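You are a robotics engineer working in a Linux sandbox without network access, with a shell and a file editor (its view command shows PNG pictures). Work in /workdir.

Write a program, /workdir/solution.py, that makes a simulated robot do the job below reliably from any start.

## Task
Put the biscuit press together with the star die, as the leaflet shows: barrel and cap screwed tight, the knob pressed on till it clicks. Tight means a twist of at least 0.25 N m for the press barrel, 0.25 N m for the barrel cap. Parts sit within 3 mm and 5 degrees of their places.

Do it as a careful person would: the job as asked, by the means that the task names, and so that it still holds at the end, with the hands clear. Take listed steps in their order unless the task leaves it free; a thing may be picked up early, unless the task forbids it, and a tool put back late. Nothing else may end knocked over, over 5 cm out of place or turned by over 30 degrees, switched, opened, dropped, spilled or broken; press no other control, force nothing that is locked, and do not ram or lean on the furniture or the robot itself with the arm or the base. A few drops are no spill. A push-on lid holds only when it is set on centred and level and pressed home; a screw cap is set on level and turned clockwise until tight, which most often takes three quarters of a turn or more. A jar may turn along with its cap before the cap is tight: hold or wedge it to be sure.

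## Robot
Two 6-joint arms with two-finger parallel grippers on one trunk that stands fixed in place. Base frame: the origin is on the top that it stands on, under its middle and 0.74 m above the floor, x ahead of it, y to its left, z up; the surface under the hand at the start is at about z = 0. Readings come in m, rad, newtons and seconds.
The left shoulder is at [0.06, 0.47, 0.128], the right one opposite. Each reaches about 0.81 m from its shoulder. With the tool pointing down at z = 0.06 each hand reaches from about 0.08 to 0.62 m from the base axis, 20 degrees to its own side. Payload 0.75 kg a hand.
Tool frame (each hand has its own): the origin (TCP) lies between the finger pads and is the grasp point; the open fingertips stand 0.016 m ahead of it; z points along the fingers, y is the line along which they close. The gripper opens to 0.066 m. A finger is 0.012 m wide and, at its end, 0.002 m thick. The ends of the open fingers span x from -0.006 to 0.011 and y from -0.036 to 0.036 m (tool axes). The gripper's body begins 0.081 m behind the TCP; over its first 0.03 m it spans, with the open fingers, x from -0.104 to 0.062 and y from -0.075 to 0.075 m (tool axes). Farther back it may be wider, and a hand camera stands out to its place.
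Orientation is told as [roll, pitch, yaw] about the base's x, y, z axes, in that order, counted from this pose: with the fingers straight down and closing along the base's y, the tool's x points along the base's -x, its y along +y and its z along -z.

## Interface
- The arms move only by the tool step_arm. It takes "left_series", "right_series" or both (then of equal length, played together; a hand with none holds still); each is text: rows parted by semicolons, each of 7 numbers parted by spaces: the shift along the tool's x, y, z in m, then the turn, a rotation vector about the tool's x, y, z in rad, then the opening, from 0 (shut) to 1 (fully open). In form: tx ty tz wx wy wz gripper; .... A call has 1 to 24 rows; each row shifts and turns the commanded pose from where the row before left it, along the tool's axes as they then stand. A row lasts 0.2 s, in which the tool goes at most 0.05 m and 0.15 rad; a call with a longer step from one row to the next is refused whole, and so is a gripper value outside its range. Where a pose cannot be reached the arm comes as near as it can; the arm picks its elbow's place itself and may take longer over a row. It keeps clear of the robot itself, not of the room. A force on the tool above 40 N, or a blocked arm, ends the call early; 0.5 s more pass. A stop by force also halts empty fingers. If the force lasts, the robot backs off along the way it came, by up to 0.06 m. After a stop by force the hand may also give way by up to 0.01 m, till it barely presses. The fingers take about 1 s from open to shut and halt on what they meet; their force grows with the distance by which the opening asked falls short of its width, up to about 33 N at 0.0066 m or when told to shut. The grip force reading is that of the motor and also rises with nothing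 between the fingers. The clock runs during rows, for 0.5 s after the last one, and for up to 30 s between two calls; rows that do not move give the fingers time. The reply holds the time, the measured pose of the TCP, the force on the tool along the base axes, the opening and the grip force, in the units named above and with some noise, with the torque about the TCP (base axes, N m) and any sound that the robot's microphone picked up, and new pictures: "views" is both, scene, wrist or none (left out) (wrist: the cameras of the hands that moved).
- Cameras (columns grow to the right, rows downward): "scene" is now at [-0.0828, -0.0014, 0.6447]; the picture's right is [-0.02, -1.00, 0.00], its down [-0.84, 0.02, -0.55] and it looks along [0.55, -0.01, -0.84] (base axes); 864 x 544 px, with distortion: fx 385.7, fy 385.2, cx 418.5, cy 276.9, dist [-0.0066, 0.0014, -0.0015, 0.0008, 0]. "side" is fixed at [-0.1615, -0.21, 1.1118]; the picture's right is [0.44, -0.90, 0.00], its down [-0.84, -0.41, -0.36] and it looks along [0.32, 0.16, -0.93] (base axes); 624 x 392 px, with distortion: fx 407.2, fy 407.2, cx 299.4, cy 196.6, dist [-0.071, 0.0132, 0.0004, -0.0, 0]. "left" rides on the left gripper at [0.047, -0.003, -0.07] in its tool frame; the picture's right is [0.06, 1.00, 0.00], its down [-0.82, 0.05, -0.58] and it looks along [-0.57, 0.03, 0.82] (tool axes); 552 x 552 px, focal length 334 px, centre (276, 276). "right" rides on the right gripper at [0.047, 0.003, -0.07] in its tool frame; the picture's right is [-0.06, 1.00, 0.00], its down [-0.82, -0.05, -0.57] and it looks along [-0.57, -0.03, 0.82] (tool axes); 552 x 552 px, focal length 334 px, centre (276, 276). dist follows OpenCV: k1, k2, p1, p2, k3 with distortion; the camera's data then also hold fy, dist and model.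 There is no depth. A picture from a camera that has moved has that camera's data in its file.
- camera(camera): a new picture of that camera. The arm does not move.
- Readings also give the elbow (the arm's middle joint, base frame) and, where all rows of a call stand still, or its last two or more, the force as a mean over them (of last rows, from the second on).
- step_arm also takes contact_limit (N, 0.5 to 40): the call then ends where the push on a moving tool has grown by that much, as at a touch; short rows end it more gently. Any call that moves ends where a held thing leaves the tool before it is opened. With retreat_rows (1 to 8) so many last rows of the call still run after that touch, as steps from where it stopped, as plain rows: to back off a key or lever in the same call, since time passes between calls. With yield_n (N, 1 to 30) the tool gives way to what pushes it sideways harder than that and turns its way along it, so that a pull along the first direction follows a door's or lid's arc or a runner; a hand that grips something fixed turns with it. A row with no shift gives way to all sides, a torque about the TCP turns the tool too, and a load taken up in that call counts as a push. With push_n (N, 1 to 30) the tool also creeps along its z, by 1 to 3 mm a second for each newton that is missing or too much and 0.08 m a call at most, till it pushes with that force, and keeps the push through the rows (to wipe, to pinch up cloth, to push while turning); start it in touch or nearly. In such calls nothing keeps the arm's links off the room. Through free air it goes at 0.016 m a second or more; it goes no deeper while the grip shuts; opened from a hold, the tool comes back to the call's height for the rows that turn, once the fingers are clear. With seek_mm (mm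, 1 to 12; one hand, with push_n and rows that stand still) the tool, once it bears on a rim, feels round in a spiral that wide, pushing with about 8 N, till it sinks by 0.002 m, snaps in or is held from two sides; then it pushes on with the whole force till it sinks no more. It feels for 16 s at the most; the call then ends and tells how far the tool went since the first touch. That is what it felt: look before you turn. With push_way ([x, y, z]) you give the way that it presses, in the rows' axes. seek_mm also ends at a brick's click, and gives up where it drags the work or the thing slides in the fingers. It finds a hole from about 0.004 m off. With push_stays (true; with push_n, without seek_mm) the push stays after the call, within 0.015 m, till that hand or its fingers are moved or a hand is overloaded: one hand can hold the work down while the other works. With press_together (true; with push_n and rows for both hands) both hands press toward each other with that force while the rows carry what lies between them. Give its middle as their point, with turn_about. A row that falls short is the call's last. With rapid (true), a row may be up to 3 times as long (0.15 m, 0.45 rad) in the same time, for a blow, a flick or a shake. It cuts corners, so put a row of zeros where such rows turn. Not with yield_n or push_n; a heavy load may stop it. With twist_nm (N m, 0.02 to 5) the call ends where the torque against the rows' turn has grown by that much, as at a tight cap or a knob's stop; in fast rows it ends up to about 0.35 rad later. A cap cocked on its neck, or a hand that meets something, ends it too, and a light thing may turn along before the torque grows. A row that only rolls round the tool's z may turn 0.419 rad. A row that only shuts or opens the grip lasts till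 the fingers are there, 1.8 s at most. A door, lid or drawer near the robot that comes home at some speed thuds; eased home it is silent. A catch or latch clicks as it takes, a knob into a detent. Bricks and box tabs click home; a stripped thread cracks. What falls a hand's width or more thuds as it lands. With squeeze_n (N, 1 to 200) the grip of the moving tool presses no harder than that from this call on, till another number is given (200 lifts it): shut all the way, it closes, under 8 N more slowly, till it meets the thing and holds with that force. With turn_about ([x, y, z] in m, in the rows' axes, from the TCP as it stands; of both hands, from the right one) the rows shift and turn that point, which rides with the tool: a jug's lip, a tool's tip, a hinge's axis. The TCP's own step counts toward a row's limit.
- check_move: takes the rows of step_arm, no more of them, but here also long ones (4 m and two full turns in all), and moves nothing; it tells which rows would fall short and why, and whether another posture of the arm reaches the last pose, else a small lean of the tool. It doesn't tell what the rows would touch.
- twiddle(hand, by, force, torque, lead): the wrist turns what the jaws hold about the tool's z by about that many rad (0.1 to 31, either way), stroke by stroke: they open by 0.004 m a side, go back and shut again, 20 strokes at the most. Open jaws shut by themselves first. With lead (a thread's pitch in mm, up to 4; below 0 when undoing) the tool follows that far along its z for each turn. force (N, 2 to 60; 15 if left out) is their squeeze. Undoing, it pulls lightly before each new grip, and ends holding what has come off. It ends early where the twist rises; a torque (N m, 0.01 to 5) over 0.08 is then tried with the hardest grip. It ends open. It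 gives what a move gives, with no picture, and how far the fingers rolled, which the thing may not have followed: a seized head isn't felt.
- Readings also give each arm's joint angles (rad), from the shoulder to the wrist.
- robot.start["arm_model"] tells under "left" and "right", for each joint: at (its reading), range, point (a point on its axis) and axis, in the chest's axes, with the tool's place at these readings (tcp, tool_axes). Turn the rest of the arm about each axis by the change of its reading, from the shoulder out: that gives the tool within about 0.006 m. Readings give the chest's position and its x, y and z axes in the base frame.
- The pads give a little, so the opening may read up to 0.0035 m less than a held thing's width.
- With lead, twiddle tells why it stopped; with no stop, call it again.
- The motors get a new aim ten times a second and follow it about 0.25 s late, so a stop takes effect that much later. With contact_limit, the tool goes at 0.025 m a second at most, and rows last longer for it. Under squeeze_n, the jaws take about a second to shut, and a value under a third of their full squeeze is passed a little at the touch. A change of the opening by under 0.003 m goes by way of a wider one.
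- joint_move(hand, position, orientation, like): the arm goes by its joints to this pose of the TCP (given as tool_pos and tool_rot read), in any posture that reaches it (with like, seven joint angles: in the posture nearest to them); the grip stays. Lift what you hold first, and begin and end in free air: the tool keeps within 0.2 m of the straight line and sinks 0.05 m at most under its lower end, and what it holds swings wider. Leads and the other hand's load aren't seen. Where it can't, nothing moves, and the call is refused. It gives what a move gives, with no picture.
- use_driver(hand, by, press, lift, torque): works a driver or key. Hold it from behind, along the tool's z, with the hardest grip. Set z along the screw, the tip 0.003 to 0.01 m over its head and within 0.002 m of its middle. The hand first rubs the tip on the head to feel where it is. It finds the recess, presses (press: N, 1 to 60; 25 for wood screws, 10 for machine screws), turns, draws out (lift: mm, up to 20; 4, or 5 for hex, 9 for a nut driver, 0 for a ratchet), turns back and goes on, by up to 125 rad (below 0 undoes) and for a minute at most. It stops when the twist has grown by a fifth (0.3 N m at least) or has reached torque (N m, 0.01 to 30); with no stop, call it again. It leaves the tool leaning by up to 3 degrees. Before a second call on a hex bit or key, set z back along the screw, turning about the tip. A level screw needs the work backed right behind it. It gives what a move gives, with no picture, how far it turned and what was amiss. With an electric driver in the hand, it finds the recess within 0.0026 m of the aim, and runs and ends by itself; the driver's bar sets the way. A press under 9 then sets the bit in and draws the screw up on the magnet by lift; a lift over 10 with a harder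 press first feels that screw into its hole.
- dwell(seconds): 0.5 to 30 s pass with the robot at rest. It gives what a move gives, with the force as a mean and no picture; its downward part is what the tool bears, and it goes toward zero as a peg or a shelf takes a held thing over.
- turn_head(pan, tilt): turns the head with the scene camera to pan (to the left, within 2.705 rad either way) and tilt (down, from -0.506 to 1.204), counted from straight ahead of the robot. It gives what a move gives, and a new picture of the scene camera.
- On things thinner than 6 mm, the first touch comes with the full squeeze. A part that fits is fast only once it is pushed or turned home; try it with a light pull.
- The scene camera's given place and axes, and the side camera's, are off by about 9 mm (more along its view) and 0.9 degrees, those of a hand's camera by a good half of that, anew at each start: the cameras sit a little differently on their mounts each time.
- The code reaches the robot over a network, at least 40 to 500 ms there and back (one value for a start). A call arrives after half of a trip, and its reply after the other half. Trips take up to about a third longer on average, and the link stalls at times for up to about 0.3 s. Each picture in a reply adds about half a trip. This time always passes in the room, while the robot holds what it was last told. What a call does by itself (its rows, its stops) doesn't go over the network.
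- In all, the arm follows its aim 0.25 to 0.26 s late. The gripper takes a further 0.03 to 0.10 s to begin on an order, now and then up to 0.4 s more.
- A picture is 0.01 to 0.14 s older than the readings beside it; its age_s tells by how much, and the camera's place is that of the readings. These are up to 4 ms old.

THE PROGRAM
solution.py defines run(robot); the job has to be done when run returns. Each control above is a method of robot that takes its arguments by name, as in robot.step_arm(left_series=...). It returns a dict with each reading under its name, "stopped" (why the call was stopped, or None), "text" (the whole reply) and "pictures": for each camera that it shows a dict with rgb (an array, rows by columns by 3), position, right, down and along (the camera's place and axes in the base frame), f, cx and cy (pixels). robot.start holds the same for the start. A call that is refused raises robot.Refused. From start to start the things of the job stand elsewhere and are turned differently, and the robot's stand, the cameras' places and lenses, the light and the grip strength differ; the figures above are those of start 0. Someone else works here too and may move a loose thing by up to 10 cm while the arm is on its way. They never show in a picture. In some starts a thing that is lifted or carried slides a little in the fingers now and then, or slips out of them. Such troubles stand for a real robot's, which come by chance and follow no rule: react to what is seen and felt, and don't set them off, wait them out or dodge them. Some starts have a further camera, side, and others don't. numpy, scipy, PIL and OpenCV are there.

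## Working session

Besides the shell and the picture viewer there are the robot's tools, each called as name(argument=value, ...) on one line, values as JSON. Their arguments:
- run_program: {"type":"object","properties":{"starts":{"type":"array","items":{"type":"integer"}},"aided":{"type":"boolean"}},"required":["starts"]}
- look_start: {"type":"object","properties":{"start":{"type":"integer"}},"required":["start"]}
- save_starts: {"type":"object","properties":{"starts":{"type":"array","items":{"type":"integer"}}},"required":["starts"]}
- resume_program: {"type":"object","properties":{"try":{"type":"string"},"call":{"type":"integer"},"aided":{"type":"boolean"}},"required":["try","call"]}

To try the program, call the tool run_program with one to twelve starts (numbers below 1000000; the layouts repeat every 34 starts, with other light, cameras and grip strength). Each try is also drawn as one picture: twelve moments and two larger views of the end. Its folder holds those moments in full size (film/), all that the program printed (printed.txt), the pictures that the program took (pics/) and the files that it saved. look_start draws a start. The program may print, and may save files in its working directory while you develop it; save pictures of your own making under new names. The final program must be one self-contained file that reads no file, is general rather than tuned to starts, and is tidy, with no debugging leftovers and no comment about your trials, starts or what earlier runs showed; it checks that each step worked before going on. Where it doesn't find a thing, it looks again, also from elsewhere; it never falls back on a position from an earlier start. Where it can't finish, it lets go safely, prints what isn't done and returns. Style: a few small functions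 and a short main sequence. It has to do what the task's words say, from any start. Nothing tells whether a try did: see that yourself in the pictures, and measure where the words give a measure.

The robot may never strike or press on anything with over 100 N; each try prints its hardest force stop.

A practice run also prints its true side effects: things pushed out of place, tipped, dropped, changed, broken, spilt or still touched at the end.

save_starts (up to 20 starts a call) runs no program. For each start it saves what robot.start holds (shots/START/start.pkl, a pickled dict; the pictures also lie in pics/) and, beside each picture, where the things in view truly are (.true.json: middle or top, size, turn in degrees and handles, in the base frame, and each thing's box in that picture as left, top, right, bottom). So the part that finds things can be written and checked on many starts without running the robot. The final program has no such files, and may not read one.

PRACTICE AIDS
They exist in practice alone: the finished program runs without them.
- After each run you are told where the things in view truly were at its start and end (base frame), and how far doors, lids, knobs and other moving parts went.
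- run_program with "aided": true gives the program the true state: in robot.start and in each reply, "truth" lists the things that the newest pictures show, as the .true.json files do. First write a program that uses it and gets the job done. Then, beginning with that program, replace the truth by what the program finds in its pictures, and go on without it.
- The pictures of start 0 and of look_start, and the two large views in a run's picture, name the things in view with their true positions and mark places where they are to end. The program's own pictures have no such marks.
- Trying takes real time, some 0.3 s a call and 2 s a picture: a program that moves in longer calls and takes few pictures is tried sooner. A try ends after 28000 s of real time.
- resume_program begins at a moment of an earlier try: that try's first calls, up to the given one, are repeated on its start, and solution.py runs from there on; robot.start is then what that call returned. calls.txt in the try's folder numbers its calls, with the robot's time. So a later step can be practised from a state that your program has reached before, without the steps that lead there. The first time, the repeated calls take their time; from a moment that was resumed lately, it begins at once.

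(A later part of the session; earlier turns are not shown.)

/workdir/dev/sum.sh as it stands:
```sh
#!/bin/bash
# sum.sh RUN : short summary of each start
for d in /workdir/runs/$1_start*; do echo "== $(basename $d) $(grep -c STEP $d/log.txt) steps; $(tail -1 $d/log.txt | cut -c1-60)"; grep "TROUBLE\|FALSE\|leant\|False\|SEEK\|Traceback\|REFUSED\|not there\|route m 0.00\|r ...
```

```bash
cd /workdir && cat build.sh && ls && wc -l src/* && dev/sum.sh 050 160 12
```

```text
#!/bin/bash
# build.sh [devtail]  -> solution.py ; dev/sol.py is the importable copy
cd /workdir; cat src/*.py > dev/sol.py; cp dev/sol.py solution.py
if [ -n "$1" ]; then cat dev/hooks.py "$1" >> solution.py; fi
python3 -m pyflakes dev/sol.py 2>/dev/null; python3 -c "import ast;ast.parse(open('/workdir/solution.py').read())"
build.sh
dev
lay.py
mont.py
pics
runs
shots
solution.py
src
start0
v
  165 src/a_geometry.py
  110 src/b_shapes.py
  170 src/c_vision.py
  201 src/d_arm.py
  100 src/e_room.py
  136 src/f_calibrate.py
   81 src/g_survey.py
  172 src/h_bench.py
  146 src/i_plan.py
  212 src/j_moves.py
  249 src/k_steps.py
 1742 total
== 050_start113 11 steps; 1068 1682 END cpu 166
 341  516     SEEK moved [ 6.6  2.  -7. ] F [0.8 0.9 2.4]
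== 050_start114 11 steps; 1141 1349 END cpu 189
1018 1218 !!!! TROUBLE the knob is not where it was expected ['attempt', 'mount', 'put_on', 'fetch', 'take_hold', 'sight']
1070 1273    not there: knob 11
== 050_start116 11 steps; 1076 1297 END cpu 181
 581  717     SEEK moved [ -4.1  -1.8 -18.2] F [ 0.  -2.8  7.5]
== 050_start117 11 steps; 1074 1401 END cpu 168
 712  929     SEEK moved [-6.9 -5.2 -3. ] F [ 6.4 -9.6 15.1]
== 050_start118 11 steps; 1175 1662 END cpu 189
 935 1350     route m 0.005 1 ends 14 165 tighten_cap
== 050_start119 11 steps; 1037 1329 END cpu 142
== 050_start120 11 steps; 1082 1584 END cpu 146
 879 1316    not there: cap 1
== 050_start127 11 steps; 1027 1306 END cpu 152
== 050_start130 11 steps; 1111 1427 END cpu 211
 109  151 !!!! TROUBLE there is no room to handle the ring ['move', 'fetch', 'plan_grasp', '__init__']
```

```bash
cd /workdir && ./build.sh && wc solution.py && grep -n -i -E "truth|hook|debug|pickle|open\(|/workdir" solution.py; sed -n 1,450p solution.py
```

```text
 1742 10521 83326 solution.py
"""Puts the biscuit press together with the star die, in the leaflet's order.

The arms first calibrate themselves on the two boards. Every part is then found by matching its
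outline in the pictures, and all moves are checked against a model of what stands on the table.
Lengths are in metres, except in the tables of shapes; poses are 4 x 4 matrices in the base frame.
"""
import contextlib
import functools
import itertools

import cv2
import numpy as np
from scipy.spatial import ConvexHull
from scipy.spatial.transform import Rotation

MM = 0.001
DEG = np.pi / 180
X, Y, Z = np.eye(3)


class Trouble(Exception):
    """A step did not work; the text says what was seen or felt, and part names the part that it concerns."""

    def __init__(self, text, part=None):
        super().__init__(text)
        self.part = part


class Refusal(Trouble):
    """The robot did not accept a move."""


class NoRoom(Trouble):
    """No way was found to handle a part."""

    def __init__(self, part):
        super().__init__(f"there is no room to handle the {part}", part)


# ---------------------------------------------------------------- poses and kinematics

def turn(vector):
    return cv2.Rodrigues(np.asarray(vector, float))[0]


def turn_vector(rotation):
    return Rotation.from_matrix(rotation).as_rotvec()


def pose(rotation=np.eye(3), position=(0, 0, 0)):
    result = np.eye(4)
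    result[:3, :3], result[:3, 3] = rotation, position
    return result


def shift(vector):
    return pose(position=vector)


def nudge(six):
    """The pose given by a shift and a rotation vector."""
    return pose(turn(six[3:]), six[:3])


def inverse(frame):
    return pose(frame[:3, :3].T, -frame[:3, :3].T @ frame[:3, 3])


def apply(frame, points):
    return np.asarray(points) @ frame[:3, :3].T + frame[:3, 3]


def norm(vectors):
    return np.linalg.norm(vectors, axis=-1)


def unit(vectors):
    return vectors / (norm(vectors)[..., None] + 1e-12)


def heading(angle):
    return np.stack([np.cos(angle), np.sin(angle), 0 * angle], -1)


def corners(*ranges):
    return np.array(list(itertools.product(*ranges)), float)


def level(x, y, yaw, z=0.0):
    return pose(turn(Z * yaw), (x, y, z))


def between(start, end, share):
    """The pose that lies this share of the straight way from start to end."""
    return pose(turn(turn_vector(end[:3, :3] @ start[:3, :3].T) * share) @ start[:3, :3],
                start[:3, 3] + (end[:3, 3] - start[:3, 3]) * share)


def difference(start, end):
    return np.r_[end[:3, 3] - start[:3, 3], turn_vector(end[:3, :3] @ start[:3, :3].T)]


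def lean(frame):
    """The angle between a part's axis and the vertical."""
    return np.arccos(np.clip(frame[2, 2], -1, 1))


DOWN = np.diag([-1.0, 1.0, -1.0])
SHOULDER = {"left": np.array([0.06, 0.47, 0.1283]), "right": np.array([0.06, -0.47, 0.1283])}
JOINT_SIGNS = {"left": np.array([-1, 1, 1, -1, 1, -1]), "right": np.ones(6)}
JOINT_AXES = np.array([Z, Y, Y, Z, Y, Z])
JOINT_STEPS = np.array([[0, 0, 0], [0, 0, 0], [0.05955, 0, 0.3], [0, 0, 0.2], [0, 0, 0.1], [0, 0, 0.2]])
JOINT_LOW = np.array([-2.0, -1.5, 0.45, -2.9, -1.7, -2.93])
JOINT_HIGH = np.array([2.0, 1.17, 2.95, 2.9, 2.12, 2.93])
STRAIGHT_WRIST = 0.25


def nearer_shoulder(frame):
    return SHOULDER["left" if frame[1, 3] > 0 else "right"]


def tool_rotation(azimuth, tilt=0.0):
    """Fingers down, closing across the azimuth, and tilted to point toward it."""
    return turn(Z * azimuth) @ turn(-Y * tilt) @ DOWN


def link_frames(hand, joints):
    """The frames after each joint; the last one is the tool's."""
    frames = [shift(SHOULDER[hand])]
    for axis, step, angle in zip(JOINT_AXES, JOINT_STEPS, joints):
        frames.append(frames[-1] @ pose(turn(axis * angle), step))
    return frames[1:]


def tool_pose(hand, joints):
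    return link_frames(hand, joints)[-1]


def joints_for(hand, tool, near=np.zeros(6)):
    """The elbow-up joint angles for a tool pose, with the wrist's rolls nearest to given ones."""
    wrist = tool[:3, 3] - tool[:3, 2] * JOINT_STEPS[5, 2] - SHOULDER[hand]
    upper, fore = norm(JOINT_STEPS[2]), JOINT_STEPS[3:5, 2].sum()
    crank = np.arctan2(*JOINT_STEPS[2, ::2])
    bend = np.arccos(np.clip((wrist @ wrist - upper ** 2 - fore ** 2) / (2 * upper * fore), -1, 1))
    waist = np.arctan2(wrist[1], wrist[0])
    pitch = np.arctan2(norm(wrist[:2]), wrist[2]) - np.arctan2(fore * np.sin(bend), upper + fore * np.cos(bend))
    rest = (turn(Z * waist) @ turn(Y * (pitch + bend))).T @ tool[:3, :3]
    roll = np.arctan2(rest[1, 2], rest[0, 2])
    roll -= np.pi * np.round((roll - near[3]) / np.pi)
    rest = turn(-Z * roll) @ rest
    spin = np.arctan2(rest[1, 0], rest[1, 1])
    spin -= 2 * np.pi * np.round((spin - near[5]) / (2 * np.pi))
    return np.array([waist, pitch - crank, bend + crank, roll, np.arctan2(rest[0, 2], rest[2, 2]), spin])


def usable(joints):
    """Whether the joints are in their ranges and the wrist is bent enough for its two rolls to be told apart."""
    return bool(np.all(joints > JOINT_LOW) and np.all(joints < JOINT_HIGH) and abs(joints[4]) > STRAIGHT_WRIST)


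def slopes(function, x, step=1e-5):
    """A function's value at x and its derivatives there."""
    value = function(x)
    return value, np.stack([(function(x + step * way) - value) / step for way in np.eye(len(x))], -1)


# ---------------------------------------------------------------- shapes

class Shape:
    """A turned part, given by a closed (radius, height) profile in mm and the straight edges of any flat wings.

    tilts are the angles of its axis, in degrees, at which it may come to lie.
    """

    def __init__(self, colour, profile, tilts=(), lines=()):
        self.colour, self.tilts = colour, tilts
        self.corners = np.array(profile, float).reshape(-1, 2) * MM
        self.sides = np.roll(self.corners, -1, 0) - self.corners
        self.before = np.roll(self.sides, 1, 0)
        self.lines = np.array(lines, float).reshape(-1, 2, 3) * MM
        self.hull = np.vstack([r * heading(np.arange(16) * np.pi / 8) + z * Z for r, z in self.corners]
                              + [*self.lines, *self.lines * [1, 1, 0]])
        self.middle = Z * self.hull[:, 2].max() / 2

    def resting(self, rotation):
        """The pose in which the part, turned this way, rests on the origin."""
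        return pose(rotation, -rotation @ self.middle * [1, 1, 0] - Z * (self.hull @ rotation[2]).min())

    def hides(self, points, eye):
        """Which points (in the part's frame) the part itself hides from the eye."""
        ray = unit(eye - points)[:, None]
        start = points[:, None] + ray * 0.3 * MM
        (r, z), (dr, dz) = self.corners.T, self.sides.T
        a = dz * r + dr * (start[..., 2] - z)
        b = dr * ray[..., 2]
        qa = dz ** 2 * (ray[..., :2] ** 2).sum(-1) - b ** 2 + 1e-18
        qb = dz ** 2 * (ray * start)[..., :2].sum(-1) - a * b
        qc = dz ** 2 * (start[..., :2] ** 2).sum(-1) - a ** 2
        gap = qb ** 2 - qa * qc + np.where(dz == 0, 1e-9 * qb ** 2, -(qa * 0.4 * MM) ** 2)
        hidden = np.zeros(len(points), bool)
        for sign in (1, -1):
            reach = (-qb + sign * np.sqrt(np.maximum(gap, 0))) / qa
            hit = start + ray * reach[..., None]
            along = ((norm(hit[..., :2]) - r) * dr + (hit[..., 2] - z) * dz) / (dr ** 2 + dz ** 2)
            hidden |= ((gap >= 0) & (reach > 0) & (along > 0) & (along < 1)).any(1)
        if len(self.lines) and len(self.corners):
            wing = self.lines.max((0, 1))
            reach = (wing[2] - start[:, 0, 2]) / ray[:, 0, 2]
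            hit = abs(start[:, 0] + ray[:, 0] * reach[:, None])[:, :2]
            hidden |= (reach > 0) & (hit < wing[:2] - 0.3 * MM).all(1) & (norm(hit) > r.max())
        return hidden

    def edges(self, eye, spacing):
        """Points on the edges that show from the eye, and the edges' directions, in the part's frame."""
        points, ways = [], []
        away, azimuth = norm(eye[:2]), np.arctan2(eye[1], eye[0])

        def straight(a, b):
            count = int(norm(b - a) / spacing + 0.5)
            points.append(a + np.outer((np.arange(count) + 0.5) / max(count, 1), b - a))
            ways.append(np.tile(unit(b - a), (count, 1)))

        for (r, z), side, before in zip(self.corners, self.sides, self.before):
            if r > 0 and before[0] * side[1] > before[1] * side[0]:
                angle = np.linspace(0, 2 * np.pi, max(10, int(2 * np.pi * r / spacing)), endpoint=False)
                facing = [s[1] * (away * np.cos(angle) - r) - s[0] * (eye[2] - z) > 0 for s in (side, before)]
                sharp = unit(side) @ unit(before) < 0.65
                angle = azimuth + angle[(facing[0] != facing[1]) | (sharp & facing[0])]
                points.append(r * heading(angle) + z * Z)
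                ways.append(heading(angle + np.pi / 2))
            touch = r + side[0] * (eye[2] - z) / side[1] if side[1] > 0 else np.inf
            for sign in (1, -1) if abs(touch) < away else ():
                out = heading(azimuth + sign * np.arccos(touch / away))
                straight(r * out + z * Z, (r + side[0]) * out + (z + side[1]) * Z)
        for a, b in self.lines:
            straight(a, b)
        points, ways = np.vstack(points), np.vstack(ways)
        seen = ~self.hides(points, eye)
        return points[seen], ways[seen]

    def skin(self, spacing):
        """Points spread over the part's surface."""
        rings = list(self.lines)
        for corner, side in zip(self.corners, self.sides):
            count = int(norm(side) / spacing) + 1
            for r, z in corner + np.outer((np.arange(count) + 0.5) / count, side):
                rings.append(r * heading(np.arange(0, 2 * np.pi - 1e-6, spacing / (r + 1e-6))) + z * Z)
        return np.vstack(rings)


def tube(inner, outer, height):
    return [(inner, 0), (outer, 0), (outer, height), (inner, height)]


def chain(*points):
    return list(zip(points, points[1:]))


WINGS = [line for s in (1, -1) for line in chain((10, 29 * s, 6), (10, 54 * s, 6), (-10, 54 * s, 6), (-10, 29 * s, 6))]
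SHAPES = {
    "ring": Shape("red", [(18.75, 0), (28.1, 0), (28.1, 18), (24.5, 18), (24.5, 4), (18.75, 4)], (12,)),
    "die": Shape("yellow", tube(0, 23.7, 4.5), (15,)),
    "barrel": Shape("plain", [(21.9, 0), (23.3, 0), (23.9, 0.8), (23.9, 92), (27.3, 92.3), (27.4, 95), (23.9, 95),
                              (23.9, 109.2), (23.2, 110), (21.9, 110)], (88,)),
    "plunger": Shape("plain", [(0, 0), (20.4, 0), (20.4, 12.5), (4.45, 12.5), (4.45, 153), (2.9, 155), (0, 155)],
                     (95,)),
    "grip": Shape("red", tube(24.5, 30, 6), (0,), WINGS),
    "cap": Shape("black", [(24.5, 0), (27.7, 0), (27.7, 16), (5.25, 16), (5.25, 12.2), (24.5, 12.2)], (12,)),
    "sleeve": Shape("plain", tube(5.1, 10.05, 24), (90,)),
    "knob": Shape("red", [(4.5, 0), (10.7, 0), (11.55, 1.1), (11.55, 14), (15, 15.8), (16.7, 18.1), (16.7, 25.3),
                          (15.4, 27.8), (13, 29), (0, 29), (0, 12), (4.5, 12)], (90, 74, 180)),
    "flower die": Shape("green", tube(0, 23.7, 4.5)),
    "ribbon die": Shape("blue", tube(0, 23.7, 4.5)),
}
LEAFLET = Shape("plain", [], lines=chain((0, 210, 5), (150, 210, 265), (150, -210, 265), (0, -210, 5), (0, 210, 5)))

# ---------------------------------------------------------------- pictures

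class View:
    """An undistorted picture, the pose of its camera and the pixels that something else covers."""

    def __init__(self, picture):
        rgb = np.ascontiguousarray(picture["rgb"])
        self.focal = np.array([picture["f"], picture.get("fy", picture["f"])])
        self.centre = np.array([picture["cx"], picture["cy"]]) - 0.5
        if "dist" in picture:
            matrix = np.diag([*self.focal, 1.0])
            matrix[:2, 2] = self.centre
            rgb = cv2.undistort(rgb, matrix, np.array(picture["dist"], float))
        self.rgb = cv2.GaussianBlur(rgb.astype(np.float32), (0, 0), 0.7)
        axes = np.stack([picture["right"], picture["down"], picture["along"]], 1)
        self.camera = pose(Rotation.from_matrix(axes).as_matrix(), picture["position"])
        self.covered = np.ones(rgb.shape[:2], np.uint8)
        self.covered[3:-3, 3:-3] = 0
        self.screens = []

    def project(self, points, camera=None):
        local = apply(inverse(self.camera if camera is None else camera), points)
        return local[..., :2] / np.maximum(local[..., 2:], 0.005) * self.focal + self.centre

    def cover(self, points, margin=3):
        outline = cv2.convexHull(np.clip(self.project(points), -5000, 5000).astype(np.int32))
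        cv2.fillConvexPoly(self.covered, outline, 1)
        cv2.polylines(self.covered, [outline], True, 1, 2 * margin)

    def shows(self, pixels):
        return sample(self.covered, pixels, 1) == 0

    def across(self, points, ways):
        """The pixels of points on edges, and the edges' normals in the picture."""
        pixels = self.project(points)
        along = unit(self.project(points + ways * 1e-4) - pixels)
        return pixels, along[:, ::-1] * [1, -1]

    def outline(self, shape, place, step):
        """A part's edge points, about step pixels apart: in its own frame, as pixels, and their normals."""
        eye = apply(inverse(place), self.camera[:3, 3])
        points, ways = shape.edges(eye, step * norm(eye - shape.middle) / self.focal[0])
        for other, at in self.screens:
            if other is not shape:
                seen = ~other.hides(apply(inverse(at) @ place, points), apply(inverse(at), self.camera[:3, 3]))
                points, ways = points[seen], ways[seen]
        return (points, *self.across(apply(place, points), ways @ place[:3, :3].T))

    def edge_maps(self):
        """For eight directions of the normal, how near each pixel is to a clear edge (0 to 255)."""
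        dx, dy = (cv2.Sobel(self.rgb, -1, *order) / 8 for order in ((1, 0), (0, 1)))
        normals = heading(np.arange(8) * np.pi / 8).astype(np.float32)
        slope = np.array([norm(dx * nx + dy * ny) for nx, ny, _ in normals])
        maps = np.clip(slope / 4 - 0.25, 0, 1) * np.clip((slope / (slope.max(0) + 1e-3) - 0.85) * 10, 0, 1)
        for k, normal in enumerate(normals[:, 1::-1].round().astype(int)):
            maps[k] *= slope[k] >= np.maximum(np.roll(slope[k], normal, (0, 1)), np.roll(slope[k], -normal, (0, 1)))
            maps[k] = cv2.GaussianBlur(cv2.dilate(maps[k], np.ones((3, 3))), (0, 0), 0.8)
        return (maps * 255).astype(np.uint8)

    def support(self, pixels, normals):
        """Over the last axis: how much edge lies under these pixels, and how many of them show."""
        column, row = np.moveaxis(np.clip(pixels + 0.5, 0, np.array(self.covered.shape[::-1]) - 1).astype(int), -1, 0)
        way = np.round(np.arctan2(normals[:, 1], normals[:, 0]) * 8 / np.pi).astype(int) % 8
        seen = 1 - self.covered[row, column]
        return np.array([(self.edge_maps[way, row, column] * seen).sum(-1) / 255, seen.sum(-1)])

    def nearest_edges(self, pixels, normals, spread):
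        """For each pixel, the distance along its normal to the likeliest edge, and that edge's strength."""
        reach = int(3 * spread) + 2
        offsets = np.arange(-reach - 1, reach + 1.1, 0.5)
        profile = sample(self.rgb, pixels[:, None] + normals[:, None] * offsets[:, None], 0)
        slope = norm(profile[:, 2:] - profile[:, :-2])
        before, middle, after = slope[:, :-2], slope[:, 1:-1], slope[:, 2:]
        offsets = offsets[2:-2] + 0.25 * (before - after) / np.minimum(before - 2 * middle + after, -1e-6)
        merit = np.log(np.minimum(middle, 60) + 1e-3) - (offsets / spread) ** 2 / 2
        merit[(middle < before) | (middle < after)] = -np.inf
        best = np.arange(len(pixels)), merit.argmax(1)
        found = np.isfinite(merit[best])
        return np.where(found, offsets[best], 0), middle[best] * found


def sample(image, pixels, outside):
    count = pixels.size // 2
    grid = np.resize(pixels.astype(np.float32).ravel(), (count // 512 + 1, 512, 2))
    values = cv2.remap(image, grid, None, cv2.INTER_LINEAR, borderValue=[outside] * 3)
    return values.reshape(-1, *image.shape[2:])[:count].reshape(pixels.shape[:-1] + image.shape[2:])


def scan(shape, views, place, shifts):
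    """How well the part's outline lies on edges after each of these shifts."""
    found, seen, count = np.zeros((3, len(shifts)))
    for view in views:
        points, _, normals = view.outline(shape, place, 4)
        support = np.hstack([view.support(view.project(apply(place, points) + some[:, None]), normals)
                             for some in np.array_split(shifts, len(shifts) // 200 + 1)])
        found, seen, count = found + support[0], seen + support[1], count + len(points)
    return (found + 0.3 * (count - seen)) / np.maximum(count, 1)


def fit(shape, views, guess, doubt, pivot, x=np.zeros(6), coarse=()):
    """Moves a part onto the edges nearby; doubt tells how far it may shift and turn in the pivot's frame.

    Returns its pose and the share of its outline that lies on edges.
    """
    doubt = np.asarray(doubt) + 1e-9

    def moved(x):
        return pivot @ nudge(x) @ inverse(pivot) @ guess

    for spread in (*coarse, 3, 2, 1.5, 1, 1, 0.7, 0.7):
        matrix, pull, hits, count = np.diag(doubt ** -2), -x / doubt ** 2, 0.0, 5.0
        for view in views:
            points, pixels, normals = view.outline(shape, moved(x), 4)
            seen = view.shows(pixels)
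            points, pixels, normals = points[seen], pixels[seen], normals[seen]
            miss, strength = view.nearest_edges(pixels, normals, spread)
            slope = slopes(lambda x: (view.project(apply(moved(x), points)) * normals).sum(1), x)[1]
            weight = strength / (strength + 8) / (1 + (miss / spread) ** 2) ** 2 / spread ** 2 / 4
            matrix += slope.T @ (slope * weight[:, None])
            pull += slope.T @ (miss * weight)
            hits += (abs(miss) < 1.2) @ np.clip(strength / 8, 0, 1) + 0.05 * (~seen).sum()
            count += seen.sum() + 0.15 * (~seen).sum()
        x = x + np.linalg.solve(matrix, pull)
    return moved(x), hits / count


def best_match(results):
    return max(results, key=lambda result: result[1])


def sweep(shape, views, guess, doubt, pivot):
    """Like fit, but it first searches as far as three times the doubt, and round the axis for wings."""
    steps = [np.linspace(-3 * size, 3 * size, 1 + 2 * min(int(size / (0.3 * MM)), 20)) for size in doubt[:3]]
    shifts = corners(*steps)
    scores, results = scan(shape, views, guess, shifts @ pivot[:3, :3].T), []
    for _ in range(3):
        best = shifts[scores.argmax()]
        results.append(fit(shape, views, guess, doubt, pivot, np.r_[best, 0, 0, 0]))
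        scores[norm(shifts - best) < 2 * MM] = 0
    place, share = best_match(results)
    if len(shape.lines):
        turned = [place @ level(0, 0, yaw) for yaw in np.arange(-20, 20.1, 0.5) * DEG]
        place = max(turned, key=lambda place: scan(shape, views, place, np.zeros((1, 3)))[0])
        return fit(shape, views, place, doubt, pivot)
    return place, share


def rock(shape, views, guess, doubt, pivot):
    """Like sweep, but it also searches over tilts of the part's axis."""
    doubt, tries = np.r_[doubt[:3], [max(doubt[3:5])] * 3], []
    shifts, tilts = corners(*[np.arange(-5, 6) * 1.4 * MM] * 3), corners(*[np.arange(-6, 7) * 3 * DEG] * 2, [0])
    shifts = shifts[norm(shifts) < 7.1 * MM]
    for tilt in tilts[norm(tilts) < 3.6 * doubt[3]] @ (inverse(pivot) @ guess)[:3, :3].T:
        place = pivot @ pose(turn(tilt)) @ inverse(pivot) @ guess
        scores = scan(shape, views, place, shifts)
        tries.append((shift(shifts[scores.argmax()]) @ place, scores.max()))
    tries.sort(key=lambda item: -item[1])
    place = best_match(fit(shape, views, place, doubt, pivot, coarse=(5, 4)) for place, _ in tries[:6])[0]
    return sweep(shape, views, place, doubt / 3, pivot)


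def locate(shape, views, guess, doubt, pivot):
    """Like sweep, but where the match is not good it searches farther and takes a clearly better one."""
    near = sweep(shape, views, guess, doubt, pivot)
    if near[1] > 0.78:
        return near
    far = best_match([sweep(shape, views, guess, 3 * doubt, pivot), rock(shape, views, near[0], 3 * doubt, pivot)])
    return far if far[1] > max(near[1] + 0.12, 0.6) else near


# ---------------------------------------------------------------- the arms

MOUNT = {"left": nudge([0.0473, -0.00285, -0.07005, -0.4899, -0.4614, 1.4589]),
```

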